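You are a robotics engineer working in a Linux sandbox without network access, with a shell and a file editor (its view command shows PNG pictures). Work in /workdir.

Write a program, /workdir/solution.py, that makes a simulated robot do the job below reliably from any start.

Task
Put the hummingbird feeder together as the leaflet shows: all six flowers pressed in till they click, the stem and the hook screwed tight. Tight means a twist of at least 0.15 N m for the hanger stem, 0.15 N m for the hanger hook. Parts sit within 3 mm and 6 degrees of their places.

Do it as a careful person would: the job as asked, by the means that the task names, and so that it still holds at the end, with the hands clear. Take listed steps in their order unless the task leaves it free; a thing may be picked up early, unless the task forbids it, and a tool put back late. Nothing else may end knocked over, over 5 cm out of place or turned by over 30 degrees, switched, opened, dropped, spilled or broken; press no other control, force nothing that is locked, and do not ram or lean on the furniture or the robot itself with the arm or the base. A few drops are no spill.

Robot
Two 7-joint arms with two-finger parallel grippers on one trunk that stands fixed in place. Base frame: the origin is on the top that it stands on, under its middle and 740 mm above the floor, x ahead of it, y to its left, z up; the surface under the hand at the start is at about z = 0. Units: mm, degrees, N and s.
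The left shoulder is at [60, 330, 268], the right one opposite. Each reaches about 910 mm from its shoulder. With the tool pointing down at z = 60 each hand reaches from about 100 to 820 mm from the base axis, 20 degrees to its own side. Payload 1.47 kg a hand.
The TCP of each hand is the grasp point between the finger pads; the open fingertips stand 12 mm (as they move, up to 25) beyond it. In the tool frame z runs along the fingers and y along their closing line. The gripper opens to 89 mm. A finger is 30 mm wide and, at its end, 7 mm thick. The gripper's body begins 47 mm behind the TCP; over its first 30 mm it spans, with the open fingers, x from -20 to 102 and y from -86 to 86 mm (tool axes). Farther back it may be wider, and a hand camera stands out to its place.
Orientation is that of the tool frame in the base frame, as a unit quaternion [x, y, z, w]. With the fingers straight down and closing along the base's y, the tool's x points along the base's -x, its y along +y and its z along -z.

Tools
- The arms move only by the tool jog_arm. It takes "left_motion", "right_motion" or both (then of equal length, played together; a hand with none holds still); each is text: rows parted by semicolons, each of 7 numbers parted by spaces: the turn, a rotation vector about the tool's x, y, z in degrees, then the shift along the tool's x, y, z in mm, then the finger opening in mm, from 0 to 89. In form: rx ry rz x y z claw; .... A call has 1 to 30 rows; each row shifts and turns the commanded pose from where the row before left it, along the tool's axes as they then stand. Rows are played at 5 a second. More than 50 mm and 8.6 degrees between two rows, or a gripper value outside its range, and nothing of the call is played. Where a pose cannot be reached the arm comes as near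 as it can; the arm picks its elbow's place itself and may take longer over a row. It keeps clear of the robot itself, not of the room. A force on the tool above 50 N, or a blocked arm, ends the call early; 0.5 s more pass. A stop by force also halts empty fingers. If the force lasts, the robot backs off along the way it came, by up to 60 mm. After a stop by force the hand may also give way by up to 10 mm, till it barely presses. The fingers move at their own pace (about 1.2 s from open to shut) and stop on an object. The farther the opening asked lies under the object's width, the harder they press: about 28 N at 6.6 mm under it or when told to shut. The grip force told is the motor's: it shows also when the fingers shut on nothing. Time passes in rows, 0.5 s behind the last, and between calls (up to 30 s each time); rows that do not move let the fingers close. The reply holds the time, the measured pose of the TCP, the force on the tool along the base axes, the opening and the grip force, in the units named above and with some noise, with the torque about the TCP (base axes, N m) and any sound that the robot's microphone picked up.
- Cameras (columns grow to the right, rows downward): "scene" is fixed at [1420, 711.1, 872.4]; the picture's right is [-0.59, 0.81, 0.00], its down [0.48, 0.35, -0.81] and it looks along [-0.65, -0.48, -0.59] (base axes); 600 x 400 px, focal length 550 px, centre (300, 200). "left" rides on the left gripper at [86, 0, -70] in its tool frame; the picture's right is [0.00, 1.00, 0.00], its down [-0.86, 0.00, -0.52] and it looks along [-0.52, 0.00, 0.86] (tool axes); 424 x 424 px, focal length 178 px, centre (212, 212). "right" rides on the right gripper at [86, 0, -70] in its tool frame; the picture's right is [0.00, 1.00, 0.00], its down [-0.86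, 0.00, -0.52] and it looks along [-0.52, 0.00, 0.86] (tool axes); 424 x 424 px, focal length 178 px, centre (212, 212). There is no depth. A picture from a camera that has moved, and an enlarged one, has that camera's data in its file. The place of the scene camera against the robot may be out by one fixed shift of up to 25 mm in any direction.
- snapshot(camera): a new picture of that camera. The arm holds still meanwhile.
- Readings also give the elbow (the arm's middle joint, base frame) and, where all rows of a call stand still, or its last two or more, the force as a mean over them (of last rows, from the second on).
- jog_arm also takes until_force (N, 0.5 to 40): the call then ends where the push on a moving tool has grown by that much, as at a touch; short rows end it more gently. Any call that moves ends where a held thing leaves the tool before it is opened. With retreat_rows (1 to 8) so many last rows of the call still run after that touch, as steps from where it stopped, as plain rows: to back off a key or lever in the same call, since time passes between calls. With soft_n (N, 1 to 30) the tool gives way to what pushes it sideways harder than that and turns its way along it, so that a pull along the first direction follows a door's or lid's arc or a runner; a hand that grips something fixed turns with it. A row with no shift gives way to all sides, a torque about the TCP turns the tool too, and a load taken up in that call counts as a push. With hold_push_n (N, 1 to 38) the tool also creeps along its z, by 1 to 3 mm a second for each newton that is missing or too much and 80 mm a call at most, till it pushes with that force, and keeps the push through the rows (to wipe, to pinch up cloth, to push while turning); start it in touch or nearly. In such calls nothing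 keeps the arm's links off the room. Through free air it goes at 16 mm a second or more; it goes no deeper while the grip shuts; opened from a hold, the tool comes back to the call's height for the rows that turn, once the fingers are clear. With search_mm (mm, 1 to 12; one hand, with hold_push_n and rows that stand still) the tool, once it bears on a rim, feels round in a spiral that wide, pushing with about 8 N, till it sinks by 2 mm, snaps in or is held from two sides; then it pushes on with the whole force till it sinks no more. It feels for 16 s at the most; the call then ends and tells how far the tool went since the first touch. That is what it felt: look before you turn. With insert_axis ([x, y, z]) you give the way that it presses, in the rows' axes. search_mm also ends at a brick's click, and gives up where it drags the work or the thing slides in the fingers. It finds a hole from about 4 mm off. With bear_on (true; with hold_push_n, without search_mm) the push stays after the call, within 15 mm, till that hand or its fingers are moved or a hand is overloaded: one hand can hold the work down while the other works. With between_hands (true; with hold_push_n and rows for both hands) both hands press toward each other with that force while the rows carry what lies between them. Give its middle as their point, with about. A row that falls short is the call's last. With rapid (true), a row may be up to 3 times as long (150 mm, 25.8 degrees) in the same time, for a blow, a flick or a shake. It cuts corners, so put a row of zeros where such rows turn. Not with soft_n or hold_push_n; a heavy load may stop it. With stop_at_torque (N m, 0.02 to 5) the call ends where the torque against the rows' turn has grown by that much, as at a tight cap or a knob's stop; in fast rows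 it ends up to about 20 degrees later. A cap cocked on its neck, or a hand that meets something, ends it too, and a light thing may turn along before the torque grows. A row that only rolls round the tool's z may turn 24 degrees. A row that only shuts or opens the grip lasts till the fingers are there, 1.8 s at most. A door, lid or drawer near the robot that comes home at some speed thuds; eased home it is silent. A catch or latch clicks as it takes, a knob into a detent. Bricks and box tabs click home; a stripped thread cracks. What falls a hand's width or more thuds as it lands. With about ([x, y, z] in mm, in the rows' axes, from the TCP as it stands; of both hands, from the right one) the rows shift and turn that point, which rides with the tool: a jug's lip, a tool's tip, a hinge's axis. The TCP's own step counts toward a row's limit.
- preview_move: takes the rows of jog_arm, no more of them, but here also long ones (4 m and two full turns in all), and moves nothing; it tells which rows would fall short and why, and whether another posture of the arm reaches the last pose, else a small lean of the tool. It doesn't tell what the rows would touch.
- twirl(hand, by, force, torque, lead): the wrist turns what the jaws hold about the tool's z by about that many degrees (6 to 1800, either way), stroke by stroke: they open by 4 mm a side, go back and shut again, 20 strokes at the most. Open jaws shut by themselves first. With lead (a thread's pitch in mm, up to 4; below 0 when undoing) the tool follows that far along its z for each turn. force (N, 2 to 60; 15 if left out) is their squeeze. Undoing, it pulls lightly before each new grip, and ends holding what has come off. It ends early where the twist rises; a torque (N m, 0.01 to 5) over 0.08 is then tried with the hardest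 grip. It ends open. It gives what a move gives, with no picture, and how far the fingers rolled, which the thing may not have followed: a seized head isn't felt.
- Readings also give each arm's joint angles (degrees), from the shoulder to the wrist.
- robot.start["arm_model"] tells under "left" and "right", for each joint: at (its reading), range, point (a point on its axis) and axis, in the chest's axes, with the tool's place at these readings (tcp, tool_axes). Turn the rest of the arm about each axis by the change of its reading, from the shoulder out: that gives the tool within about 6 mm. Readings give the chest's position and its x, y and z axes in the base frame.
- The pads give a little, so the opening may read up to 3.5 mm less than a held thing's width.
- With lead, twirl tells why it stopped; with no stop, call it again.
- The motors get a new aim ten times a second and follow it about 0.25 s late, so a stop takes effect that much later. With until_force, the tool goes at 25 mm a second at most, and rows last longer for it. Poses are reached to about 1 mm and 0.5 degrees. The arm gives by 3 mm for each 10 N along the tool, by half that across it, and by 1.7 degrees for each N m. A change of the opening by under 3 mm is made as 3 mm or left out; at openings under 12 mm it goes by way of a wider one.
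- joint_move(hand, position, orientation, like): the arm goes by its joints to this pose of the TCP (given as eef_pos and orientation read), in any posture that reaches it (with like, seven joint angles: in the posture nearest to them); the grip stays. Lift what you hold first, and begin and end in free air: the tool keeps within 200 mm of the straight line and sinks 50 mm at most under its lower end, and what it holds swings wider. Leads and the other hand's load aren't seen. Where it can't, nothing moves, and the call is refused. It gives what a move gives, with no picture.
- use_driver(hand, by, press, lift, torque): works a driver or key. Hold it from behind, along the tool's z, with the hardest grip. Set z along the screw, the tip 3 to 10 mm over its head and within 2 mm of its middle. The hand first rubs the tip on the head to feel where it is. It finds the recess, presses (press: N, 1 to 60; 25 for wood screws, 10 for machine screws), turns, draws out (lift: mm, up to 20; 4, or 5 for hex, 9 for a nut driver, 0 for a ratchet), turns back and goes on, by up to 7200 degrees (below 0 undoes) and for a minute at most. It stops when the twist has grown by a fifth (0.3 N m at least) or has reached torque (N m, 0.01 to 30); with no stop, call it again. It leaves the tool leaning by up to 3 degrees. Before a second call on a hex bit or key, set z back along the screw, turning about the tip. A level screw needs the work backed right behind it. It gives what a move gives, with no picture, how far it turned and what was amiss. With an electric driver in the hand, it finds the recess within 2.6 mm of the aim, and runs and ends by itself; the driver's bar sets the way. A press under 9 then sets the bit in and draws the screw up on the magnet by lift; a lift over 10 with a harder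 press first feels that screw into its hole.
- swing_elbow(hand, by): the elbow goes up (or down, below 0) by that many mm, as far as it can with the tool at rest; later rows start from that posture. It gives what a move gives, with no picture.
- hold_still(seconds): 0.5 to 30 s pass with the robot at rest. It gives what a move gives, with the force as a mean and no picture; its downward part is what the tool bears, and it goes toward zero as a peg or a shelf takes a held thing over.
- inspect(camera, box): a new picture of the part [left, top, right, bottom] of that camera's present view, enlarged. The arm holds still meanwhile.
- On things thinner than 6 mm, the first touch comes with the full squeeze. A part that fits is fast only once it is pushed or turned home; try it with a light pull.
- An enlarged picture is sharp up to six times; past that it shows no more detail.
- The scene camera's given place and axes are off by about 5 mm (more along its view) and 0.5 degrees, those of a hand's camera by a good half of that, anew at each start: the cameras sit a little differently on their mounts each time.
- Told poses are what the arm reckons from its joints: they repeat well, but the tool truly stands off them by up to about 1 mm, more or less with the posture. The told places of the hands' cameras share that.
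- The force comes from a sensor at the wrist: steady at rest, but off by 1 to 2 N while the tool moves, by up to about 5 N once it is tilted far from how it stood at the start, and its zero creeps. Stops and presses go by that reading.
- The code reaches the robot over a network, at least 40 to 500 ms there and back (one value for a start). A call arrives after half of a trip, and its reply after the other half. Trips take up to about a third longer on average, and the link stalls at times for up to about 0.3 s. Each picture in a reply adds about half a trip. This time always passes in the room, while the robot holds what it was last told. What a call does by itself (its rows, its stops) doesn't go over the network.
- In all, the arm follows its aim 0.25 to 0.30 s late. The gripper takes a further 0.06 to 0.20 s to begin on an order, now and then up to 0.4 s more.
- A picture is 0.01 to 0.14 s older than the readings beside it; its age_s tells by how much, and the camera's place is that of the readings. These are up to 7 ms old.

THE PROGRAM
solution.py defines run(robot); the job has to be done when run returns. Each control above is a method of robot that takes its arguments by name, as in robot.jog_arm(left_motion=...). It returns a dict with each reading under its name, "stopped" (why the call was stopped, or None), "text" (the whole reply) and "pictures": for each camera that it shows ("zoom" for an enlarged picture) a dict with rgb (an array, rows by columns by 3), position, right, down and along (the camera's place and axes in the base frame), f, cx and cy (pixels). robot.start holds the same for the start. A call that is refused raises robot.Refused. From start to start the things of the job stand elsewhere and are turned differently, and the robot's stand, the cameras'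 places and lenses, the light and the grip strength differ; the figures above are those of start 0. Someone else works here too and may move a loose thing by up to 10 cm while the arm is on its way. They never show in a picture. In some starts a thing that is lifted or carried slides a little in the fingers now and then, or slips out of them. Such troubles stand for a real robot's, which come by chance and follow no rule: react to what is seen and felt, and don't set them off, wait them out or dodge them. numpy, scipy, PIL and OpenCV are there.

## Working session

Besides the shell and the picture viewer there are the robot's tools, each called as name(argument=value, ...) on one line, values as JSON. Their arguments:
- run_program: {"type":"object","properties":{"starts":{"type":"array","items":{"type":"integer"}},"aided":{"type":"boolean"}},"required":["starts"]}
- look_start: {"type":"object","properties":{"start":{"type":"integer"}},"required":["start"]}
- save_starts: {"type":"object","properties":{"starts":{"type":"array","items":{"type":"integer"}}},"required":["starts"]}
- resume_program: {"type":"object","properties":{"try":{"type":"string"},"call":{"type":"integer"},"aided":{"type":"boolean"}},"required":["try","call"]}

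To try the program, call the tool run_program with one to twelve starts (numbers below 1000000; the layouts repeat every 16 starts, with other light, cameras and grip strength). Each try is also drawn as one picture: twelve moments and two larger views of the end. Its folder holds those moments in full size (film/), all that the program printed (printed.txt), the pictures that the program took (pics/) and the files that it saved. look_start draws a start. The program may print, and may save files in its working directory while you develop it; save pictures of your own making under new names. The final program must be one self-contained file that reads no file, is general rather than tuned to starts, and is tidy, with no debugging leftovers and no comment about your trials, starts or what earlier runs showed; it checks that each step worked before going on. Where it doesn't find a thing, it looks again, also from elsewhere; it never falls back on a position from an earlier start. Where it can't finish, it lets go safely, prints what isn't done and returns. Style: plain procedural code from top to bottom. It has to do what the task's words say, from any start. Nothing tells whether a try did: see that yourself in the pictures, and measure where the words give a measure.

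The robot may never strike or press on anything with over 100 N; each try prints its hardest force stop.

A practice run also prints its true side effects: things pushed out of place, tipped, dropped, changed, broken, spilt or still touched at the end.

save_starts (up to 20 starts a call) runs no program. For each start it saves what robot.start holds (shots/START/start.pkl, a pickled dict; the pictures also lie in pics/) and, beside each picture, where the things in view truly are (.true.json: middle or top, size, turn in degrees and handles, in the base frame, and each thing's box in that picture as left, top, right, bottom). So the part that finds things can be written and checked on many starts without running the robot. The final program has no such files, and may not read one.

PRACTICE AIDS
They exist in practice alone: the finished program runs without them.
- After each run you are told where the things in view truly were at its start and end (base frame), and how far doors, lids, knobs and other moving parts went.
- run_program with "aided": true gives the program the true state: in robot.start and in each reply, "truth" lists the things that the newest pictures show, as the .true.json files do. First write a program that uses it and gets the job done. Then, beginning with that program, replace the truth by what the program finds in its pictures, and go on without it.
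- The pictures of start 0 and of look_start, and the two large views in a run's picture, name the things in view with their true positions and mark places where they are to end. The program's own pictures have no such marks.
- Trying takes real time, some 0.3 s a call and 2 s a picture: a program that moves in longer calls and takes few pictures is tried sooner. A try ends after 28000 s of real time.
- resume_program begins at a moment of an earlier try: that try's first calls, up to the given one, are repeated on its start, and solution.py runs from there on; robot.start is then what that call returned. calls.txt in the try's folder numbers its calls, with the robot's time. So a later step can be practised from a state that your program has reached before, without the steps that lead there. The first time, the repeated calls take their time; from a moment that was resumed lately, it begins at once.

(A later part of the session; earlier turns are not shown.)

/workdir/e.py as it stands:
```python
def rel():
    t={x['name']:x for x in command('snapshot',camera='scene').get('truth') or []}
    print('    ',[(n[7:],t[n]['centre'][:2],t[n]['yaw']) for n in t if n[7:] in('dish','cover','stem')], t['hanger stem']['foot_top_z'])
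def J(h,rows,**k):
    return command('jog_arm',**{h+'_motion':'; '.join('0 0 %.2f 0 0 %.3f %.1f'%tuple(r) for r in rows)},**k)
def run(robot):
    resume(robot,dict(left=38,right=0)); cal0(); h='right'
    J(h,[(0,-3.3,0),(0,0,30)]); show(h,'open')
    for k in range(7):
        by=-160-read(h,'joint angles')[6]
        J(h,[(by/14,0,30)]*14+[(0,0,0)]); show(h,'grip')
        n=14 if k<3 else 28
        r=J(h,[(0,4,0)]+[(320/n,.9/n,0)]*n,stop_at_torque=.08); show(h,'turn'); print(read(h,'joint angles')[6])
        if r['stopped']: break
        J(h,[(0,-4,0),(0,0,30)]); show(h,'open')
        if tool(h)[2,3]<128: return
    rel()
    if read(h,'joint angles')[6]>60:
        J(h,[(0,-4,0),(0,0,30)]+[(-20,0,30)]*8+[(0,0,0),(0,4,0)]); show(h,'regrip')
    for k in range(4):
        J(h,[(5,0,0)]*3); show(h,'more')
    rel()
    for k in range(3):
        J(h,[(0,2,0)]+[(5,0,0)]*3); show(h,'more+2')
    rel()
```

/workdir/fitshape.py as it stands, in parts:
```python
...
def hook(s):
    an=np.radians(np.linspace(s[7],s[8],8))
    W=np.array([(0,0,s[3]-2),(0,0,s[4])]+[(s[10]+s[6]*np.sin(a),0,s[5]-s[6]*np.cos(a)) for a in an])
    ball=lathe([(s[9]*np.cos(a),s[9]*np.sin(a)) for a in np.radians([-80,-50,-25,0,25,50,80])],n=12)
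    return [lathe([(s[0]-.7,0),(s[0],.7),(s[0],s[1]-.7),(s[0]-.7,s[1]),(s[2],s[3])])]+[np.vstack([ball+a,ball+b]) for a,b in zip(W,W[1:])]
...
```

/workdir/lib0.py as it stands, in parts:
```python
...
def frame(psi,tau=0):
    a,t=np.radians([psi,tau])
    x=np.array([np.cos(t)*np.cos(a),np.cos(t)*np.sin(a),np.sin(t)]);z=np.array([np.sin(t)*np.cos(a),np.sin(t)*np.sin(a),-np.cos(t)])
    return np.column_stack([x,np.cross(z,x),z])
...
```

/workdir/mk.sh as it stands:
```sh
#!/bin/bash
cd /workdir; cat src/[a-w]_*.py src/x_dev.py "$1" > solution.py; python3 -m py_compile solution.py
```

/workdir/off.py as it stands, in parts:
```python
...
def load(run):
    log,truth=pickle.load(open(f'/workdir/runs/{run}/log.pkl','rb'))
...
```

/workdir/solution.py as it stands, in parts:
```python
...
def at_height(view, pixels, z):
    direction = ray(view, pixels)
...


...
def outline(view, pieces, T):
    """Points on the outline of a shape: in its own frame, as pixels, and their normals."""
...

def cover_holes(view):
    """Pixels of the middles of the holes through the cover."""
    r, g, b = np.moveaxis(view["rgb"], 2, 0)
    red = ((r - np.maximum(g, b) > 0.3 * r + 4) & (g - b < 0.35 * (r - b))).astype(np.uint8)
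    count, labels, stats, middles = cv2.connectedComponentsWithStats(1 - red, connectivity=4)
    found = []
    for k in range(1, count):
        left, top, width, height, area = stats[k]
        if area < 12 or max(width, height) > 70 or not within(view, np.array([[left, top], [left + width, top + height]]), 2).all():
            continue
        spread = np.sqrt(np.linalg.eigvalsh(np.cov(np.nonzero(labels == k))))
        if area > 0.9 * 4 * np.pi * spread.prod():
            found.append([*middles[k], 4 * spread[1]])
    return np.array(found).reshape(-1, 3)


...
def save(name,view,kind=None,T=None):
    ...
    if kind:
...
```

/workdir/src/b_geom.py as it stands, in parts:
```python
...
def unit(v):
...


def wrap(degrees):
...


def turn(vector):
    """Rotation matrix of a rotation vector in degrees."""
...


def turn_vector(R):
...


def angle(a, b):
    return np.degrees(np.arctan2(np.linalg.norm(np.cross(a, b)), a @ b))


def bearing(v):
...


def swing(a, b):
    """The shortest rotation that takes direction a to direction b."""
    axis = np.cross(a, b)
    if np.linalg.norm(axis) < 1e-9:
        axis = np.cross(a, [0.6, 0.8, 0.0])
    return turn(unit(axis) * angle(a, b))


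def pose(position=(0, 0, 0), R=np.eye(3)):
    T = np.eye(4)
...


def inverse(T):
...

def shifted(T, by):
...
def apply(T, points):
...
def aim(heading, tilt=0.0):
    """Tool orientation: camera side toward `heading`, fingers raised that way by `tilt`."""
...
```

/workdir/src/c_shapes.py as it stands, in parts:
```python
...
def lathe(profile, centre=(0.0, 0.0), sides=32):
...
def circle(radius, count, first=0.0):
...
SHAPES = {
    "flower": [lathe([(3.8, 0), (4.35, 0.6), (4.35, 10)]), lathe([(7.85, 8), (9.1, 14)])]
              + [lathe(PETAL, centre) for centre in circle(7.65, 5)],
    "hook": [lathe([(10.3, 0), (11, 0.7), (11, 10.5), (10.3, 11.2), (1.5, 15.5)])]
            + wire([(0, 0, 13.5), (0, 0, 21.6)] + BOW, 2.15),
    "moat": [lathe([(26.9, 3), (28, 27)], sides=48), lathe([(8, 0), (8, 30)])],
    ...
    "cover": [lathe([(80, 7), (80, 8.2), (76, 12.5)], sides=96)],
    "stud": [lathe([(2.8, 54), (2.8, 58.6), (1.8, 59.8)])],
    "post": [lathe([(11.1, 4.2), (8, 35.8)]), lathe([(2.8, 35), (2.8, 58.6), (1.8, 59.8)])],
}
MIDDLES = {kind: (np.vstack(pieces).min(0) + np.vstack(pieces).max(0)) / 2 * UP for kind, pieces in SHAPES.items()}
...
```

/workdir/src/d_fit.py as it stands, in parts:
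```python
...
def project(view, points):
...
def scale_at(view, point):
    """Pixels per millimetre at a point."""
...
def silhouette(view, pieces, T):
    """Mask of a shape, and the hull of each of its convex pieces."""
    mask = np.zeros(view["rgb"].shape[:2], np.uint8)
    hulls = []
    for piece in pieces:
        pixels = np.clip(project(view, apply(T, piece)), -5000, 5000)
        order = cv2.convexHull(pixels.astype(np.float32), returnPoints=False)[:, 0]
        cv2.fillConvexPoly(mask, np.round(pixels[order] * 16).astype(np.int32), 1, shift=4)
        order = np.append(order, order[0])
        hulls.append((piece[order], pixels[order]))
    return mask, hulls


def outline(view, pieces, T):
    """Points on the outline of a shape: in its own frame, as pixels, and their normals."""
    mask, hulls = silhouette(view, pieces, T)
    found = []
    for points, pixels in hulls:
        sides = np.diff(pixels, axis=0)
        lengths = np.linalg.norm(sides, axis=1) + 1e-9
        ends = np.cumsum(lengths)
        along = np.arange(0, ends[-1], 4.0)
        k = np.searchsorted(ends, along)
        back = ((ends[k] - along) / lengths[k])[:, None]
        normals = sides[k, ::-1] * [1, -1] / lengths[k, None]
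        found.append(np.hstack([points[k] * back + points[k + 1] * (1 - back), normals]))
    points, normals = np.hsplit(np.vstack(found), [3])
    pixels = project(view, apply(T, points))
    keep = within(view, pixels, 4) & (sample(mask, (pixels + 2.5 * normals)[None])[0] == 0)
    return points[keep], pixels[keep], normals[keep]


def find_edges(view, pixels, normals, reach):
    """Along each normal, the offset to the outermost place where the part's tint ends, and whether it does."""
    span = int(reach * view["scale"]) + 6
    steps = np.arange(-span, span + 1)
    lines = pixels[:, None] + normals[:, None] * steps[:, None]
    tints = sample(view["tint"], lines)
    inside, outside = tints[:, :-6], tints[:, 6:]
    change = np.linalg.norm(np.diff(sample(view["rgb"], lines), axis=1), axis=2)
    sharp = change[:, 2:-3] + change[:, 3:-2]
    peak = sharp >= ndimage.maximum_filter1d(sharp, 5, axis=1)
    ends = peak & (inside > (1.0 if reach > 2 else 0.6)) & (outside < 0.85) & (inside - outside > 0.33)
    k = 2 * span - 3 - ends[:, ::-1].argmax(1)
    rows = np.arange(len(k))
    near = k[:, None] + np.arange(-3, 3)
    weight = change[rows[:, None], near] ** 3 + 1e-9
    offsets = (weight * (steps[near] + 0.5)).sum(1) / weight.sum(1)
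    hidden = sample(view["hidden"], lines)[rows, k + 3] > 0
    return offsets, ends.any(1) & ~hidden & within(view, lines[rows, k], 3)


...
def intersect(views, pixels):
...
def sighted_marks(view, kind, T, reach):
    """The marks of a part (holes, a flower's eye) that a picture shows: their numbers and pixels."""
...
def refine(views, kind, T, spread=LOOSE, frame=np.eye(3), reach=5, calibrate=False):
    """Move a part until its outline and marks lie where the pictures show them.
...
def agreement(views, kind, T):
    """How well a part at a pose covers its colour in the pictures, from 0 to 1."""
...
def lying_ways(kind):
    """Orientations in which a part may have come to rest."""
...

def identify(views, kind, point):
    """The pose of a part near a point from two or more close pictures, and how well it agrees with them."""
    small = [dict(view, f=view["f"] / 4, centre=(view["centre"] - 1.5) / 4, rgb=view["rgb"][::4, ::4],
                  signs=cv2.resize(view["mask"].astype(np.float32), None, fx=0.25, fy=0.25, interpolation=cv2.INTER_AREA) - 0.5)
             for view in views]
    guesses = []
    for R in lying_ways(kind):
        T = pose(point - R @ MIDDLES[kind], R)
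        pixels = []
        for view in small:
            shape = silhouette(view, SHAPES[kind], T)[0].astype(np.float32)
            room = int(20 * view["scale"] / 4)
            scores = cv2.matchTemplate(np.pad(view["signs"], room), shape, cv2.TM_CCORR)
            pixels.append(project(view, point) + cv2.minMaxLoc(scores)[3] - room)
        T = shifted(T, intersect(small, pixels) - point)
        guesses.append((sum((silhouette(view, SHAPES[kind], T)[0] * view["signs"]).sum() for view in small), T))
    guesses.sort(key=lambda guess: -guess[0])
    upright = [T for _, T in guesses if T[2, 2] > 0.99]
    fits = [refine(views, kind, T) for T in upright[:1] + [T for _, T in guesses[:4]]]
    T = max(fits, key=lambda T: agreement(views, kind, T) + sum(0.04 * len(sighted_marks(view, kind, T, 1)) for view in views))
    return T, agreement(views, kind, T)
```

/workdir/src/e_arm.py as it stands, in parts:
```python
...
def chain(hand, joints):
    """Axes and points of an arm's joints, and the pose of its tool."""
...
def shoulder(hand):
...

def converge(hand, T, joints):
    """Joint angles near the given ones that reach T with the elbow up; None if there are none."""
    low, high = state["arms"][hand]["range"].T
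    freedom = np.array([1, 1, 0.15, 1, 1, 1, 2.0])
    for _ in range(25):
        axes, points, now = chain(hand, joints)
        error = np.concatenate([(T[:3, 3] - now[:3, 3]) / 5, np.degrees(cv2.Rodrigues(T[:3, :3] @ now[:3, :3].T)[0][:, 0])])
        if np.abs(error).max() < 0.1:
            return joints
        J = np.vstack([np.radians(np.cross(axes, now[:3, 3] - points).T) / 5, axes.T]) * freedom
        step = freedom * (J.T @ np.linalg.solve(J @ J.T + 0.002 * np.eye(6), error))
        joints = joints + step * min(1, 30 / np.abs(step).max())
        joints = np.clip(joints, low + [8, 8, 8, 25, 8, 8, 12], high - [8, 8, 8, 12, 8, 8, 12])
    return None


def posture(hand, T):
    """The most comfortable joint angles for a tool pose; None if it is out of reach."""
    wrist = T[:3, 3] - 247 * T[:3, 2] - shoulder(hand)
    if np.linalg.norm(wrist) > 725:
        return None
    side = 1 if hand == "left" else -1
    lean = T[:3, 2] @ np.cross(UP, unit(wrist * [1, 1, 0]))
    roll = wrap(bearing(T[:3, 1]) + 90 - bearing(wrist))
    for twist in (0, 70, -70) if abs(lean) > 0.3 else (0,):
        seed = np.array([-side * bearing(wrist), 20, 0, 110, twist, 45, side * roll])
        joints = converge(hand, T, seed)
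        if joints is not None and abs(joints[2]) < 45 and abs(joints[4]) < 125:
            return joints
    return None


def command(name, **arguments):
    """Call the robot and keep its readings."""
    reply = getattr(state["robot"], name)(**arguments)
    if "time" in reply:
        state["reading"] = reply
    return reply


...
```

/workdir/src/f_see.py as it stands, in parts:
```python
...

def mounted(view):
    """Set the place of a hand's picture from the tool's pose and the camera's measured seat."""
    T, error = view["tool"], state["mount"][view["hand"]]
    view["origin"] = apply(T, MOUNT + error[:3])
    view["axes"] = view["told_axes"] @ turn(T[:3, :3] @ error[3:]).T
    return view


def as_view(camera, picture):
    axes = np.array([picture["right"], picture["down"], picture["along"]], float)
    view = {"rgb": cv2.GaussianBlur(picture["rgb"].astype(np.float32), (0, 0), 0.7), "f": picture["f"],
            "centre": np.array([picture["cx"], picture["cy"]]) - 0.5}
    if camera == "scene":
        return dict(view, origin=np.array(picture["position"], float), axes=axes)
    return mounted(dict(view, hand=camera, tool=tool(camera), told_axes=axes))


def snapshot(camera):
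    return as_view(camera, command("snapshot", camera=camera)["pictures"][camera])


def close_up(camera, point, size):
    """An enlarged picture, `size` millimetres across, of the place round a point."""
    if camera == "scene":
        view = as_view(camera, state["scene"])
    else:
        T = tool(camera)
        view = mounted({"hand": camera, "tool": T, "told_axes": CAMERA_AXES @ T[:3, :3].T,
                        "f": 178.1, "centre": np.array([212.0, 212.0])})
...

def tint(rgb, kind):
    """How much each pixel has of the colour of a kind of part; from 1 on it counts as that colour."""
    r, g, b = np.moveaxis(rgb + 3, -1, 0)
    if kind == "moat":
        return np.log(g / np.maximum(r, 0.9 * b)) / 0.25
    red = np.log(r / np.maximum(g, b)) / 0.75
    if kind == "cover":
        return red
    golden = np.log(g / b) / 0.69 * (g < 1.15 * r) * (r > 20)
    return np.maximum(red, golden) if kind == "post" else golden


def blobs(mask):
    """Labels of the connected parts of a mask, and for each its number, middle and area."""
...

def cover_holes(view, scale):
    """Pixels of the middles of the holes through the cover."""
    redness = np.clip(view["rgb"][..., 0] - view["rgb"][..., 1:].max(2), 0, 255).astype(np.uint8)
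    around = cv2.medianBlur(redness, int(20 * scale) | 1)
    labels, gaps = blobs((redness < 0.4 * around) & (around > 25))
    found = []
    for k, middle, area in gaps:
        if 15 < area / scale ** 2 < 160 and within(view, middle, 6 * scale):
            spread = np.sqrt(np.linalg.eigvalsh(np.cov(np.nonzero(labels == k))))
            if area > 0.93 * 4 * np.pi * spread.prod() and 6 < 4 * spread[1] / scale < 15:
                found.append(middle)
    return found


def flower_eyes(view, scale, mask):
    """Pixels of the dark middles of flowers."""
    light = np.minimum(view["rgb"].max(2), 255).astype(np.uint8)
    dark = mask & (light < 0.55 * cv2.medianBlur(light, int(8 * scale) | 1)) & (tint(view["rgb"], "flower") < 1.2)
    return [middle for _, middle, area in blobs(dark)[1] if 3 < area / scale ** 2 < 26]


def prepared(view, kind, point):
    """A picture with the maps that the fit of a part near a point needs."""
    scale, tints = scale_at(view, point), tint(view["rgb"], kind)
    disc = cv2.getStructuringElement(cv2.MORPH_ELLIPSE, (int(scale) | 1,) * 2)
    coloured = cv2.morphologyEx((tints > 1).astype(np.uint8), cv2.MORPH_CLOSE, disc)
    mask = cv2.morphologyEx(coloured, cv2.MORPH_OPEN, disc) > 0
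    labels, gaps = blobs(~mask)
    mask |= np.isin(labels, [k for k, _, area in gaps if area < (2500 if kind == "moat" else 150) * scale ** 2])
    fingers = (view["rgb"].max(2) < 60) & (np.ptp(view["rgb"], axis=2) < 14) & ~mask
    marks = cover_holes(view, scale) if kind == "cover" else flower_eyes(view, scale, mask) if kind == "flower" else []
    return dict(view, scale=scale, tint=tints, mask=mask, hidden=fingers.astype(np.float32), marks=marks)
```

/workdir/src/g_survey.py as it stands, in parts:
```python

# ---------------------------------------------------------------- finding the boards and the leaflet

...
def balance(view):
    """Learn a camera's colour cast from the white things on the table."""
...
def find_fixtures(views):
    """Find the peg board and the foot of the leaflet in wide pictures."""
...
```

```bash
cd /workdir && cp -r src src_old && cat > src/a_head.py <<'E'
"""Puts the hummingbird feeder together: cover, six flowers, stem, ant moat, hook.

Poses are 4 x 4 matrices in the base frame, in millimetres; angles are in degrees.
A step that fails raises RuntimeError; the hands are then freed and the step is tried afresh.
"""
from functools import cache
from itertools import product

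import cv2
import numpy as np
from scipy import ndimage
from scipy.spatial.transform import Rotation

UP = np.array([0.0, 0.0, 1.0])
HANDS = ("left", "right")
OTHER = {"left": "right", "right": "left"}
CAMERA_PLACE = np.array([86.0, 0.0, -70.0])
CAMERA_AXES = np.array([[0.0, 1.0, 0.0], [-0.856, 0.0, -0.517], [-0.517, 0.0, 0.856]])

state = {}
E
python3 - <<'E'
import re
p='/workdir/src/b_geom.py'; s=open(p).read()
s=s.replace('''    return np.degrees(np.arctan2(np.linalg.norm(np.cross(a, b)), a @ b))
''','''    return np.degrees(np.arccos(np.clip(unit(a) @ unit(b), -1, 1)))
''')
s=s.replace('''def swing(a, b):
    """The shortest rotation that takes direction a to direction b."""
    axis = np.cross(a, b)
    if np.linalg.norm(axis) < 1e-9:
        axis = np.cross(a, [0.6, 0.8, 0.0])
    return turn(unit(axis) * angle(a, b))
''','''def span(a, b):
    """Distance between two points, seen from above."""
    return np.hypot(*(a - b)[:2])
''')
s+='''

def heading_of(T):
    return wrap(bearing(T[:3, 1]) + 90)


def backed(T, by):
    """A tool pose drawn back along its fingers."""
    return shifted(T, -by * T[:3, 2])


def upright(T):
    """A pose tipped the shortest way so that its z points up."""
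    return pose(T[:3, 3], Rotation.align_vectors([UP], [T[:3, 2]])[0].as_matrix() @ T[:3, :3])
'''
open(p,'w').write(s)

p='/workdir/src/c_shapes.py'; s=open(p).read()
s=s.replace('''    "stud": [lathe([(2.8, 54), (2.8, 58.6), (1.8, 59.8)])],
    "post":''','''    "stud": [lathe([(2.8, -5.3), (2.8, -1.2), (1.8, 0)])],
    "dish":''')
s=s[:s.index('LOOSE =')]+'''GOLDEN = ("flower", "hook", "stem")
SCREWED = ("stem", "hook")
COUNTS = {"flower": 6, "hook": 1, "stem": 1, "moat": 1}

# The room that a part takes, as rounded boxes: half length, half width, bottom, top.
BOUNDS = {
    "dish": [(76, 76, 0, 36), (9, 9, 0, 60)],
    "cover": [(105, 105, 0, 12.5), (16, 16, 0, 27)],
    "flower": [(16, 16, 13, 23), (9, 9, 0, 14)],
    "stem": [(13, 13, 0, 19), (10, 10, 0, 76), (4, 4, 0, 111)],
    "moat": [(28, 28, 0, 30)],
    "hook": [(11, 11, 0, 15), (15, 3, 20, 53)],
}

# Where a part can be gripped: height on its axis, width there, and how much less it is liked.
GRIPS = {
    "cover": [(21, 31, 0)],
    "flower": [(19, 29.5, 0), (4, 8.7, 6)],
    "stem": [(73.3, 20, 0), (7, 25.6, 0), (40, 10, 1)],
    "moat": [(19, 55.5, 0)],
    "hook": [(38, 4.3, 0), (5.6, 22, 0)],
}

# Heights on the finished feeder, above the table.
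COVER_FOOT, PLATE_TOP, DISH_STUD, STEM_FOOT, MOAT_FOOT, STEM_STUD = 27.0, 39.5, 59.8, 54.0, 129.4, 164.5

# How far a pose may be off in a fit: along x, y, z and about them.
LOOSE = (9, 9, 9, 30, 30, 30)
STANDING = (9, 9, 0.2, 0.2, 0.2, 30)
'''
open(p,'w').write(s)

p='/workdir/src/d_fit.py'; s=open(p).read()
s=s.replace('''    for piece in pieces:
        pixels = np.clip(project(view, apply(T, piece)), -5000, 5000)
''','''    for piece in pieces:
        points = apply(T, piece)
        if ((points - view["origin"]) @ view["axes"][2]).min() < 10:
            continue
        pixels = np.clip(project(view, points), -5000, 5000)
''')
s=s.replace('''    found = []
    for points, pixels in hulls:''','''    found = [np.zeros((1, 5))]
    for points, pixels in hulls:''')
s=s.replace('''    return points[keep], pixels[keep], normals[keep]''','''    keep[0] = False
    return points[keep], pixels[keep], normals[keep]''')
s=s.replace('''    span = int(reach * view["scale"]) + 6
    steps = np.arange(-span, span + 1)''','''    room = int(reach * view["scale"]) + 6
    steps = np.arange(-room, room + 1)''').replace("k = 2 * span - 3","k = 2 * room - 3")
s=s[:s.index('def identify')]+'''def coarse(view):
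    """A picture at a quarter of its size, with a map that is positive on the colour sought."""
    signs = np.where(view["hidden"] > 0, 0, view["mask"] - 0.5).astype(np.float32)
    return dict(view, f=view["f"] / 4, centre=(view["centre"] - 1.5) / 4, rgb=view["rgb"][::4, ::4],
                signs=cv2.resize(signs, None, fx=0.25, fy=0.25, interpolation=cv2.INTER_AREA))


def identify(views, kind, point):
    """The pose of a part near a point from two close pictures, and how well it agrees with them."""
    small = [coarse(view) for view in views]
    guesses = []
    for R in lying_ways(kind):
        T = pose(point - R @ MIDDLES[kind], R)
        pixels = []
        for view in small:
            shape = silhouette(view, SHAPES[kind], T)[0].astype(np.float32)
            room = int(22 * view["scale"] / 4)
            scores = cv2.matchTemplate(np.pad(view["signs"], room), shape, cv2.TM_CCORR)
            pixels.append(project(view, point) + cv2.minMaxLoc(scores)[3] - room)
        T = shifted(T, intersect(small, pixels) - point)
        guesses.append((sum((silhouette(view, SHAPES[kind], T)[0] * view["signs"]).sum() for view in small), T))
    guesses = [T for _, T in sorted(guesses, key=lambda guess: -guess[0])]
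    standing = next(T for T in guesses if T[2, 2] > 0.99)

    def merit(T):
        return agreement(views, kind, T) + sum(0.04 * len(sighted_marks(view, kind, T, 1)) for view in views)

    T = max((refine(views, kind, T) for T in [standing] + guesses[:4]), key=merit)
    T = max((refine(views, kind, T @ pose(R=turn(UP * roll))) for roll in (0, -24, 24)), key=merit)
    return T, agreement(views, kind, T)
'''
open(p,'w').write(s)
E
cat > src/e_room.py <<'E'


# ---------------------------------------------------------------- keeping clear of things

def block(T, low, high, rounding=0.0):
    """An obstacle: a box between two corners in the frame T, its upright edges rounded."""
    low, high = np.array(low, float), np.array(high, float)
    return inverse(T @ pose((low + high) / 2)), (high - low) / 2, rounding


def distances(points, blocks):
    """For each point, its distance from the nearest obstacle; below zero inside one."""
    nearest = np.full(len(points), 999.0)
    for T, half, rounding in blocks:
        x, y, z = (np.abs(apply(T, points)) - half + [rounding, rounding, 0]).T
        side = np.hypot(np.maximum(x, 0), np.maximum(y, 0)) + np.minimum(np.maximum(x, y), 0) - rounding
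        gap = np.hypot(np.maximum(side, 0), np.maximum(z, 0)) + np.minimum(np.maximum(side, z), 0)
        nearest = np.minimum(nearest, gap)
    return nearest


def floor(z):
    return block(pose(), (-2000, -2000, -500), (2000, 2000, z))


def leaflet_face():
    return block(state["fixtures"]["leaflet"] @ pose(R=turn([0, -25, 0])), (-25, -215, 0), (2, 215, 295))


def part_blocks(kind, T):
    return [block(T, (-x, -y, low), (x, y, high), y) for x, y, low, high in BOUNDS[kind]]


def obstacles(skip=None):
    """Everything known to be on the table, but for one part."""
    blocks = [floor(0)]
    if "leaflet" in state["fixtures"]:
        blocks.append(leaflet_face())
    if "board" in state["fixtures"]:
        board = state["fixtures"]["board"]
        blocks.append(block(board, (-165, -140, 0), (165, 140, 10)))
        blocks += [block(board, (x, -100, 0), (x + 30, 100, 24)) for x in (25, 95)]
        blocks += [block(board, (-75, y - 5, 0), (-65, y + 5, 24), 5) for y in (-85, 90)]
    for part in state["parts"]:
        if part is not skip:
            blocks += part_blocks(part["kind"], part["pose"])
    return blocks


def finger_reach(opening):
    """How far the fingertips stand beyond the TCP."""
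    return np.sqrt(55 ** 2 - (opening / 2 - 9) ** 2) - 30


def hand_boxes(opening):
    """The fingers, the gripper's body, its camera and its plug, as boxes in the tool frame."""
    tip, y = finger_reach(opening), opening / 2
    finger = [(15, y, y + 7, tip - 6, tip), (15, y, y + 13, tip - 37, tip - 6),
              (17, y, y + 32, tip - 55, tip - 37), (22, y, y + 52, -80, tip - 55)]
    boxes = [((-x, min(side * a, side * b), low), (x, max(side * a, side * b), high))
             for x, a, b, low, high in finger for side in (-1, 1)]
    return boxes + [((-24, -55, -80), (24, 55, -47)), ((-42, -55, -150), (42, 55, -77)),
                    ((20, -26, -100), (107, 26, -52)), ((-60, -30, -120), (-37, 30, -76))]


@cache
def hand_points(opening):
    """Points over the hand, close together on the fingertips."""
    points = []
    for k, (low, high) in enumerate(hand_boxes(opening)):
        step = 8 if k < 4 else 28
        points += product(*[np.linspace(a, b, int((b - a) / step) + 2) for a, b in zip(low, high)])
    return np.array(points)


def laden_points(hand):
    """Points over a hand and over what it holds."""
    held = state["held"][hand]
    if held is None:
        return hand_points(state["claw"][hand])
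    corners = np.vstack([lathe([(x, low), (x, high)], sides=12) for x, _, low, high in BOUNDS[held["kind"]]])
    return np.vstack([hand_points(held["width"]), apply(held["pose"], corners)])
E
git mv 2>/dev/null; mv src/e_arm.py src/f_arm.py; mv src/f_see.py src/g_see.py; mv src/g_survey.py src/h_survey.py
python3 - <<'E'
p='/workdir/src/f_arm.py'; s=open(p).read()
s=s[:s.index('def command')]
s=s.replace("roll = wrap(bearing(T[:3, 1]) + 90 - bearing(wrist))","roll = wrap(heading_of(T) - bearing(wrist))")
s+='''def clearance(hand, joints, points, blocks):
    """The least distance from the obstacles of an arm and of points that ride on its tool."""
    _, hinges, T = chain(hand, joints)
    links = np.vstack([np.linspace(hinges[a], hinges[b], 8) for a, b in ((0, 2), (2, 3), (3, 4), (4, 6))])
    gaps = distances(np.vstack([links, apply(T, points)]), blocks)
    return min(gaps[:len(links)].min() - 62, gaps[len(links):].min())


def raised(T, points, level):
    """A tool pose lifted until its points are above a level."""
    return shifted(T, UP * max(0, level - apply(T, points)[:, 2].min()))


def workable(hand, T, blocks):
    """Whether an arm can come down on a pose from above without touching anything."""
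    body = hand_points(30)[hand_points(30)[:, 2] < -45]
    for stage in (T, raised(T, hand_points(30), 135)):
        joints = posture(hand, stage)
        if joints is None or clearance(hand, joints, body, blocks) < 6:
            return False
    return True


def command(name, **arguments):
    """Call the robot and keep its readings."""
    reply = getattr(state["robot"], name)(**arguments)
    if "time" in reply:
        state["reading"] = reply
    return reply


def read(hand, name):
    return np.array(state["reading"][f"{hand}_{name}"], float)


def tool(hand):
    return pose(read(hand, "eef_pos"), Rotation.from_quat(read(hand, "orientation")).as_matrix())


def play(hand, rows, loaded=False, **options):
    """Play rows of (turn, shift) and keep track of the commanded pose; tell why they were cut short, if so.

    While `loaded`, the tool is meant to stand off its commanded pose, pressing on something.
    """
    for first in range(0, len(rows), 30):
        batch = rows[first:first + 30]
        text = "; ".join(" ".join(f"{v:.3f}" for v in [*row, state["claw"][hand]]) for row in batch)
        stopped = command("jog_arm", **{hand + "_motion": text}, **options)["stopped"]
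        aimed, now = state["aimed"][hand], tool(hand)
        for row in batch:
            aimed = aimed @ pose(row[3:], turn(row[:3]))
        gap, twist = now[:3, 3] - aimed[:3, 3], turn_vector(now[:3, :3] @ aimed[:3, :3].T)
        astray = np.linalg.norm(gap) > 1.5 or np.linalg.norm(twist) > 1.2
        share = 1.0 if stopped else 0.0 if loaded else 1.0 if astray else 0.1
        state["aimed"][hand] = pose(aimed[:3, 3] + share * gap, turn(share * twist) @ aimed[:3, :3])
        if stopped:
            return stopped
    return None


def glide(hand, goal, step=30.0, **options):
    """Move the tool on a straight line to a pose."""
    start = state["aimed"][hand]
    shift = goal[:3, 3] - start[:3, 3]
    spin = turn_vector(start[:3, :3].T @ goal[:3, :3])
    count = int(max(np.linalg.norm(shift) / step, np.linalg.norm(spin) / 7)) + 1
    rows = [np.concatenate([spin, (start[:3, :3] @ turn(spin * k / count)).T @ shift]) / count for k in range(count)]
    return play(hand, rows + [np.zeros(6)], **options)


def slide(hand, shift, step=30.0, **options):
    """Shift the tool without turning it."""
    return glide(hand, shifted(state["aimed"][hand], shift), step, **options)


def move(hand, goal, step=30.0, **options):
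    """Glide to a pose with nothing in the way."""
    stopped = glide(hand, goal, step, **options)
    if stopped:
        raise RuntimeError(f"the {hand} hand was stopped: {stopped}")


def set_claw(hand, opening):
    """Drive the fingers to an opening and tell where they stopped."""
    state["claw"][hand] = float(np.clip(opening, 0, 89))
    play(hand, [np.zeros(6)] * 2)
    return float(read(hand, "grip_width"))


def swing(hand, T, joints, splits=2):
    """Go by the joints to a pose; in halves if the robot refuses the whole way."""
    try:
        stopped = command("joint_move", hand=hand, position=T[:3, 3].tolist(), like=joints.tolist(),
                          orientation=Rotation.from_matrix(T[:3, :3]).as_quat().tolist())["stopped"]
    except state["robot"].Refused:
        if not splits:
            return move(hand, T)
        half = (read(hand, "joint angles") + joints) / 2
        swing(hand, chain(hand, half)[2], half, splits - 1)
        return swing(hand, T, joints, splits - 1)
    state["aimed"][hand] = tool(hand) if stopped else T
    if stopped:
        raise RuntimeError(f"the {hand} arm was stopped: {stopped}")


def route(hand, goal):
    """Poses and postures that lead from above the tool to above a goal, clear of everything."""
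    points, blocks, start = laden_points(hand), obstacles(), state["aimed"][hand]
    between = (start[:3, 3] + goal[:3, 3]) / 2
    outward = bearing(between - shoulder(hand))
    detours = [[]] + [[pose(shoulder(hand) + turn(UP * outward) @ [far, 0, 70], aim(outward, 25))] for far in (560, 660)]
    best = (0, None)
    for detour, first, last in product(detours, (135, 200, 260), (135, 200, 260)):
        poses = [raised(start, points, first), *detour, raised(goal, points, last)]
        postures = [converge(hand, poses[0], read(hand, "joint angles"), 0)] + [posture(hand, T) for T in poses[1:]]
        if all(joints is not None for joints in postures):
            gap = min(clearance(hand, joints, points, blocks)
                      for a, b in zip(postures, postures[1:]) for joints in np.linspace(a, b, 14)[1:-1])
            if gap > best[0]:
                best = (gap, list(zip(poses, postures)))
            if gap > 12:
                break
    if best[1] is None:
        raise RuntimeError(f"the {hand} arm has no free way")
    return best[1]


def travel(hand, goal):
    """Rise, swing across and come straight down on a pose."""
    (above, _), *stages = route(hand, goal)
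    if above[2, 3] > state["aimed"][hand][2, 3] + 2:
        move(hand, above)
    for T, joints in stages:
        swing(hand, T, joints)
    if state["aimed"][hand][2, 3] > goal[2, 3] + 0.5:
        move(hand, goal, 25)


def park(hand):
    """Take a hand out to its own side, clear of the work."""
    place = np.array([330.0, np.sign(shoulder(hand)[1]) * 520, 300.0])
    if np.linalg.norm(state["aimed"][hand][:3, 3] - place) > 20:
        travel(hand, pose(place, aim(bearing(place - shoulder(hand)))))
'''
s=s.replace('''def converge(hand, T, joints):
    """Joint angles near the given ones that reach T with the elbow up; None if there are none."""
    low, high = state["arms"][hand]["range"].T
''','''def converge(hand, T, joints, caution=1):
    """Joint angles near the given ones that reach T well inside their ranges; None if there are none."""
    low, high = state["arms"][hand]["range"].T
    low, high = low + caution * np.array([8, 8, 8, 25, 8, 8, 12]), high - caution * np.array([8, 8, 8, 12, 8, 8, 12])
''').replace('''        joints = joints + step * min(1, 30 / np.abs(step).max())
        joints = np.clip(joints, low + [8, 8, 8, 25, 8, 8, 12], high - [8, 8, 8, 12, 8, 8, 12])
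''','''        joints = np.clip(joints + step * min(1, 30 / np.abs(step).max()), low, high)
''')
open(p,'w').write(s)

p='/workdir/src/g_see.py'; s=open(p).read()
a=s.index('def mounted'); b=s.index('def tint')
s=s[:a]+'''def mounted(view):
    """Set the place of a hand's picture from the tool's pose and the camera's measured seat."""
    T, error = view["tool"], state["mount"][view["hand"]]
    view["origin"] = apply(T, CAMERA_PLACE + error[:3])
    view["axes"] = CAMERA_AXES @ (T[:3, :3] @ turn(error[3:])).T
    return view


def as_view(hand, picture):
    rgb = cv2.GaussianBlur((picture["rgb"] / state["white"][hand]).astype(np.float32), (0, 0), 0.7)
    centre = np.array([picture["cx"], picture["cy"]]) - 0.5
    return mounted({"hand": hand, "tool": tool(hand), "rgb": rgb, "f": picture["f"], "centre": centre})


def snapshot(hand):
    return as_view(hand, command("snapshot", camera=hand)["pictures"][hand])


def close_up(hand, point, size):
    """An enlarged picture, `size` millimetres across, of the place round a point."""
    view = as_view(hand, state["robot"].start["pictures"][hand])
    half = np.clip(size / 2 * scale_at(view, point), 35, 211)
    middle = np.clip(project(view, point), half, 2 * view["centre"] - half)
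    box = np.round(np.concatenate([middle - half, middle + half])).astype(int).tolist()
    return as_view(hand, command("inspect", camera=hand, box=box)["pictures"]["zoom"])


'''+s[b:]
s=s.replace('kind == "post"','kind == "dish"')
s=s[:s.index('def prepared')]+'''def disc(view, size):
    return cv2.getStructuringElement(cv2.MORPH_ELLIPSE, (int(size * view["scale"]) | 1,) * 2)


def prepared(view, kind, point, skip=None):
    """A picture with the maps that the fit of a part near a point needs.

    The hand itself is marked as hiding things, and so are known parts, but for `skip`, that might be mistaken.
    """
    view = dict(view, scale=scale_at(view, point), tint=tint(view["rgb"], kind))
    mask = cv2.morphologyEx((view["tint"] > 1).astype(np.uint8), cv2.MORPH_CLOSE, disc(view, 1))
    mask = cv2.morphologyEx(mask, cv2.MORPH_OPEN, disc(view, 1)) > 0
    labels, gaps = blobs(~mask)
    mask |= np.isin(labels, [k for k, _, area in gaps if area < (2500 if kind == "moat" else 150) * view["scale"] ** 2])
    hidden = (view["rgb"].max(2) < 60) & (np.ptp(view["rgb"], axis=2) < 14) & ~mask
    hidden[max(0, int(view["centre"][1] + 0.69 * view["f"])):] = True
    for part in state["parts"]:
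        if part is not skip and part["kind"] in (("moat",) if kind == "moat" else GOLDEN):
            hidden |= cv2.dilate(silhouette(view, SHAPES[part["kind"]], part["pose"])[0], disc(view, 2)) > 0
    marks = cover_holes(view) if kind == "cover" else flower_eyes(view, mask) if kind == "flower" else []
    return dict(view, mask=mask & ~hidden, hidden=hidden.astype(np.float32), marks=marks)


def middle_of(part):
    return apply(part["pose"], MIDDLES[part["kind"]])


def portrait(hand, part):
    """A prepared close picture of a part where it is thought to be."""
    size = np.linalg.norm(np.ptp(np.vstack(SHAPES[part["kind"]]), axis=0)) + 25
    return prepared(close_up(hand, middle_of(part), size), part["kind"], middle_of(part), part)


def look_from(hand, point, offset, roll=0, tilts=(0, 12, 24, 36, 48, 60, -12, -24)):
    """Bring a hand to where a point lies at `offset` in its tool frame, tilted no more than it must be."""
    park(OTHER[hand])
    blocks = obstacles()
    for share, tilt in product((1, 0.6), tilts):
        R = aim(bearing(point - shoulder(hand)), tilt) @ turn(UP * roll * share)
        T = pose(point - R @ offset, R)
        if distances(apply(T, laden_points(hand)), blocks).min() > 10 and workable(hand, T, blocks):
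            return travel(hand, T)
    raise RuntimeError(f"the {hand} hand cannot look there")
'''
s=s.replace('''def cover_holes(view, scale):
    """Pixels of the middles of the holes through the cover."""
''','''def cover_holes(view):
    """Pixels of the middles of the holes through the cover."""
    scale = view["scale"]
''').replace('''def flower_eyes(view, scale, mask):
    """Pixels of the dark middles of flowers."""
''','''def flower_eyes(view, mask):
    """Pixels of the dark middles of flowers."""
    scale = view["scale"]
''')
open(p,'w').write(s)
E
```

```text
(no output)
```

```bash
cd /workdir && wc -l src/*
tail -5 src/g_see.py; tail -22 src/h_survey.py
```

```text
   20 src/a_head.py
   69 src/b_geom.py
   66 src/c_shapes.py
  208 src/d_fit.py
   82 src/e_room.py
  196 src/f_arm.py
  115 src/g_see.py
   61 src/h_survey.py
   43 src/x_dev.py
  860 total
        R = aim(bearing(point - shoulder(hand)), tilt) @ turn(UP * roll * share)
        T = pose(point - R @ offset, R)
        if distances(apply(T, laden_points(hand)), blocks).min() > 10 and workable(hand, T, blocks):
            return travel(hand, T)
    raise RuntimeError(f"the {hand} hand cannot look there")
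    for yaw in range(-30, 31):
        turned = cv2.warpAffine(pattern, cv2.getRotationMatrix2D((120, 120), yaw, 1), pattern.shape)
        scores = cv2.filter2D(chart, -1, turned, borderType=cv2.BORDER_CONSTANT) / np.abs(pattern).sum()
        place = np.unravel_index(scores.argmax(), scores.shape)
        if scores[place] > best[0]:
            best = (scores[place], pose([100 + 2 * place[0], 2 * place[1] - 760, 0], turn(UP * yaw)))
    return best


def find_fixtures(views):
    """Find the peg board and the foot of the leaflet in wide pictures."""
    board = [(-177, 177, -152, 152, -1), (-165, 165, -140, 140, 1), (-153, 153, -128, 128, 0),
             (15, 135, -110, 110, 0.3), (29, 51, -96, 96, -1), (99, 121, -96, 96, -1)]
    leaflet = [(-16, 16, -237, 237, -1), (-16, 0, -213, 213, 1)]
    for name, z, patches in (("board", 10, board), ("leaflet", 0, leaflet)):
        chart = np.clip(sum(whiteness(view, z) for view in views), -1, 1).astype(np.float32)
        if name == "leaflet":
            chart[table_grid(0)[..., 0] > 520] = 0
        score, T = match_patches(chart, patches)
        state["score"][name] = score
        if score > 0.4:
            state["fixtures"][name] = T
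```

```bash
cd /workdir && python3 - <<'E'
p='/workdir/src/a_head.py'; s=open(p).read()
s=s.replace("from functools import cache\n","import heapq\nfrom functools import cache\n")
open(p,'w').write(s)

p='/workdir/src/g_see.py'; s=open(p).read()
s=s.replace("def prepared(view, kind, point, skip=None):","def prepared(view, kind, point, skip=None, margin=1):").replace("disc(view, 2)) > 0","disc(view, 2 * margin)) > 0")
open(p,'w').write(s)

p='/workdir/src/c_shapes.py'; s=open(p).read()
s=s.replace('''COUNTS = {"flower": 6, "hook": 1, "stem": 1, "moat": 1}
''','''USUAL_AGREEMENT = {"flower": 0.95, "hook": 0.82, "stem": 0.79, "moat": 0.96}
''')
open(p,'w').write(s)

p='/workdir/src/e_room.py'; s=open(p).read()
s=s.replace('''@cache
def hand_points''','''def hand_blocks(T, opening):
    return [block(T, low, high) for low, high in hand_boxes(opening)]


@cache
def hand_points''')
open(p,'w').write(s)

p='/workdir/src/f_arm.py'; s=open(p).read()
s=s.replace('''    points, blocks, start = laden_points(hand), obstacles(), state["aimed"][hand]
''','''    points, start = laden_points(hand), state["aimed"][hand]
    blocks = obstacles() + hand_blocks(tool(OTHER[hand]), state["claw"][OTHER[hand]])
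''')
open(p,'w').write(s)

p='/workdir/src/h_survey.py'; s=open(p).read()
s=s.replace('''        state["score"][name] = score
''','').replace("finding the boards and the leaflet","finding the peg board and the leaflet")
s+='''

def survey():
    """Look over the whole table with both hands: find the peg board, the leaflet, the cover and the dish."""
    for x in (540, 480, 590):
        views = []
        for hand, tilt, places in (("left", 15, (350, 110)), ("right", 5, (-90, -330))):
            park(OTHER[hand])
            set_claw(hand, 89)
            for y in places:
                travel(hand, pose([x, y, 300], aim(0, tilt + (x > 540) * 10)))
                views.append(snapshot(hand))
            balance(views[-1])
        find_fixtures(views)
        if len(state["fixtures"]) == 2 and spot_red_parts(views):
            return
    raise RuntimeError("the peg board, the leaflet, the cover and the dish are not all to be seen")


# ---------------------------------------------------------------- finding the dish and the cover

def known(kind, fitted=None):
    """The known parts of a kind; only those on the feeder, or only the loose ones, if asked."""
    return [part for part in state["parts"] if part["kind"] == kind and fitted in (None, part["fitted"])]


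def remember(kind, T, fitted=False):
    state["parts"].append({"kind": kind, "pose": T, "fitted": fitted})
    return state["parts"][-1]


def forget(parts):
    state["parts"] = [part for part in state["parts"] if all(part is not gone for gone in parts)]


def relocate(part, T):
    """Note a part's new pose; what is fitted to it goes along."""
    change = T @ inverse(part["pose"])
    for other in state["parts"]:
        if other is part or (other["fitted"] and part["fitted"]):
            other["pose"] = change @ other["pose"]


def on_table(view, pixel):
    """Whether a pixel shows the table within reach, rather than the leaflet or the room."""
    point = at_height(view, pixel, 20)
    sight = np.linspace(view["origin"], point, 60)
    return 200 < point[0] < 850 and abs(point[1]) < 700 and distances(sight, [leaflet_face()]).min() > 6


def red_places(view, kind):
    """Where a wide picture shows the cover, or the dish's red post, each with its radius."""
    red = (tint(view["rgb"], "cover") > 1).astype(np.uint8)
    circles = []
    for contour in cv2.findContours(red, cv2.RETR_EXTERNAL, cv2.CHAIN_APPROX_NONE)[0]:
        if cv2.contourArea(contour) > 12 and on_table(view, contour[:, 0].mean(0)):
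            middle, radius = cv2.minEnclosingCircle(at_height(view, contour[:, 0], 24)[:, :2].astype(np.float32))
            circles.append((np.array([*middle, 0.0]), radius, cv2.contourArea(contour)))
    covers = [(place, area) for place, radius, area in circles if 60 < radius < 130]
    posts = [(place, area) for place, radius, area in circles
             if 6 < radius < 32 and all(span(place, cover) > 130 for cover, _ in covers)]
    return covers if kind == "cover" else posts


def spot_red_parts(views):
    """Note roughly where the cover and the dish are; tell whether both were seen."""
    for kind in ("cover",) if known("cover", True) else ("cover", "dish"):
        places = [found for view in views for found in red_places(view, kind)]
        if kind == "dish":
            places = [found for found in places if span(found[0], known("cover")[0]["pose"][:3, 3]) > 130]
        if not places:
            return False
        part = (known(kind) or [remember(kind, pose(UP * 10 * (kind == "cover")), kind == "dish")])[0]
        place = max(places, key=lambda found: found[1])[0]
        relocate(part, pose(place + UP * part["pose"][2, 3], part["pose"][:3, :3]))
    return True


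def square_up(view, T):
    """Turn the cover's pose so that its holes lie at the holes and flowers in a picture."""
    heads = [pixel for _, pixel, area in blobs(tint(view["rgb"], "flower") > 1)[1] if area > 400 * view["scale"] ** 2]
    seen = [at_height(view, pixel, T[2, 3] + z) for pixels, z in ((view["marks"], 11), (heads, 25)) for pixel in pixels]
    phases = [np.exp(6j * np.radians(bearing(point))) for point in apply(inverse(T), np.reshape(seen, (-1, 3)))
              if abs(np.hypot(*point[:2]) - 54) < 12]
    return T @ pose(R=turn(UP * np.degrees(np.angle(sum(phases))) / 6))


def locate(hand, part):
    """Measure where the dish or the cover stands, following it if it has been moved; return the picture."""
    kind = part["kind"]
    for roll in (0, 60, -60):
        look_from(hand, middle_of(part), (-10, 0, 180), roll)
        for wide in (False, True):
            T = part["pose"]
            if wide:
                places = [place for place, _ in red_places(snapshot(hand), kind)] or [T[:3, 3] * [1, 1, 0]]
                T = pose(min(places, key=lambda place: span(place, T[:3, 3])) + UP * T[2, 3], T[:3, :3])
            view = portrait(hand, dict(part, pose=T))
            T = refine([view], kind, square_up(view, T) if kind == "cover" else T, STANDING, reach=10)
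            if agreement([view], kind, T) > 0.72:
                relocate(part, refine([view], kind, square_up(view, T) if kind == "cover" else T, STANDING, reach=3))
                return view
    raise RuntimeError(f"the {kind} is not where it was")


def calibrate(hand, cover):
    """Measure how a hand's camera sits on its mount, from pictures of the cover from four sides."""
    views = []
    for offset, roll, tilts in (((0, 50, 150), 0, (35, 48, 24, 12)), ((0, 0, 150), 110, (0, 12, 24, 36, 48)),
                                ((0, 0, 150), -110, (0, 12, 24, 36, 48)), ((0, -25, 90), -20, (0, 12, 24, 36, 48))):
        look_from(hand, middle_of(cover), offset, roll, tilts)
        views.append(portrait(hand, cover))
    T = refine(views, "cover", cover["pose"], (9, 9, 1, 0.2, 0.2, 30), reach=8, calibrate=True)
    views = [mounted(view) for view in views]
    if min(agreement([view], "cover", T) for view in views) < 0.65:
        state["mount"][hand] = np.zeros(6)
        raise RuntimeError("the cover moved while it was being measured")
    relocate(cover, T)
    state["calibrated"].add(hand)


# ---------------------------------------------------------------- finding the small parts

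def strangers(view):
    """Pixels of the patches of a picture's colour that no known part explains, the largest first."""
    patches = blobs(cv2.morphologyEx(view["mask"].astype(np.uint8), cv2.MORPH_CLOSE, disc(view, 9)))[1]
    return [pixel for _, pixel, area in sorted(patches, key=lambda patch: -patch[2])
            if area > 110 * view["scale"] ** 2 and on_table(view, pixel)]


def examine(hand, colour, point):
    """Look closely from two sides at a patch of colour, and remember the part that it proves to be."""
    views, pixels = [], []
    for roll in (50, -50):
        look_from(hand, point, (0, 0, 150), roll)
        view = prepared(close_up(hand, point, 150), colour, point)
        near = sorted(strangers(view), key=lambda pixel: np.linalg.norm(pixel - project(view, point)))
        if not near:
            return
        views.append(view)
        pixels.append(near[0])
    kinds = ["moat"] if colour == "moat" else [kind for kind in GOLDEN if kind == "flower" or not known(kind, True)]
    best = (0.78, None, None)
    for middle, kind in product((intersect(views, pixels), point), kinds):
        if best[0] < 0.93 and span(middle, point) < 70 and -5 < middle[2] < 200:
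            T, share = identify(views, kind, middle)
            best = max(best, (share / USUAL_AGREEMENT[kind], kind, T), key=lambda fit: fit[0])
    _, kind, T = best
    if kind:
        forget([] if kind == "flower" else known(kind, False))
        remember(kind, T)


def take_stock(hand, view, centre):
    """Forget the loose parts that a picture shows to be gone, and examine what is new in it."""
    for part in [part for kind in USUAL_AGREEMENT for part in known(kind, False)]:
        seen = prepared(view, part["kind"], centre, part)
        shape = (silhouette(seen, SHAPES[part["kind"]], part["pose"])[0] > 0) & (seen["hidden"] == 0)
        if shape.sum() > 200 * seen["scale"] ** 2 and seen["mask"][shape].mean() < 0.4 * USUAL_AGREEMENT[part["kind"]]:
            forget([part])
    for colour in ("flower", "moat"):
        visited = []
        while len(visited) < 14:
            places = [at_height(view, pixel, 22) for pixel in strangers(prepared(view, colour, centre, margin=5))]
            places = [place for place in places if all(span(place, other) > 6 for other in visited)]
            if not places:
                break
            visited.append(places[0])
            try:
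                examine(hand, colour, places[0])
            except OutOfReach:
                continue


def find(kind):
    """The loose parts of a kind: looked for round the peg board first, then all over the table."""
    board, feeder = state["fixtures"]["board"][:3, 3], known("dish")[0]["pose"][:3, 3]
    for hand, centre in (("left", board), ("right", feeder), ("left", board + [-90, 130, 0]), ("left", board + [80, 100, 0]),
                         ("right", np.array([540.0, -420.0, 0.0])), ("right", (board + feeder) / 2)):
        set_claw(hand, 89)
        look_from(hand, centre + 20 * UP, (-70, 0, 290))
        take_stock(hand, close_up(hand, centre, 540), centre)
        if known(kind, False):
            return known(kind, False)
    raise RuntimeError(f"no loose {kind} is to be seen")


def open_holes(hand):
    """Look at the cover on the dish, note the flowers that stand in it, and return the holes seen open."""
    cover = known("cover")[0]
    forget(known("flower", True))
    view = locate(hand, cover)
    holes, seen = apply(cover["pose"], circle(54.1, 6) + 12.5 * UP), sighted_marks(view, "cover", cover["pose"], 3)
    for hole in [hole for k, hole in enumerate(holes) if k not in seen]:
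        forget([part for part in known("flower", False) if span(middle_of(part), hole) < 30])
        flowers = prepared(view, "flower", hole)
        fits = [refine([flowers], "flower", pose(hole - 4 * UP, turn(UP * roll)), (0.3, 0.3, 1, 1.5, 1.5, 30), reach=4)
                for roll in (0, 24, 48)]
        T = max(fits, key=lambda T: agreement([flowers], "flower", T))
        if agreement([flowers], "flower", T) > 0.8 and span(T[:3, 3], hole) < 2.5 and angle(T[:3, 2], UP) < 14:
            remember("flower", T, True)
    take_stock(hand, view, middle_of(cover))
    return [holes[k] for k in seen]
'''
s=s.replace('''            try:
                examine(hand, colour, places[0])
            except OutOfReach:
                continue
''','''            examine(hand, colour, places[0])
''').replace('''        look_from(hand, point, (0, 0, 150), roll)
        view = prepared(close_up(hand, point, 150), colour, point)
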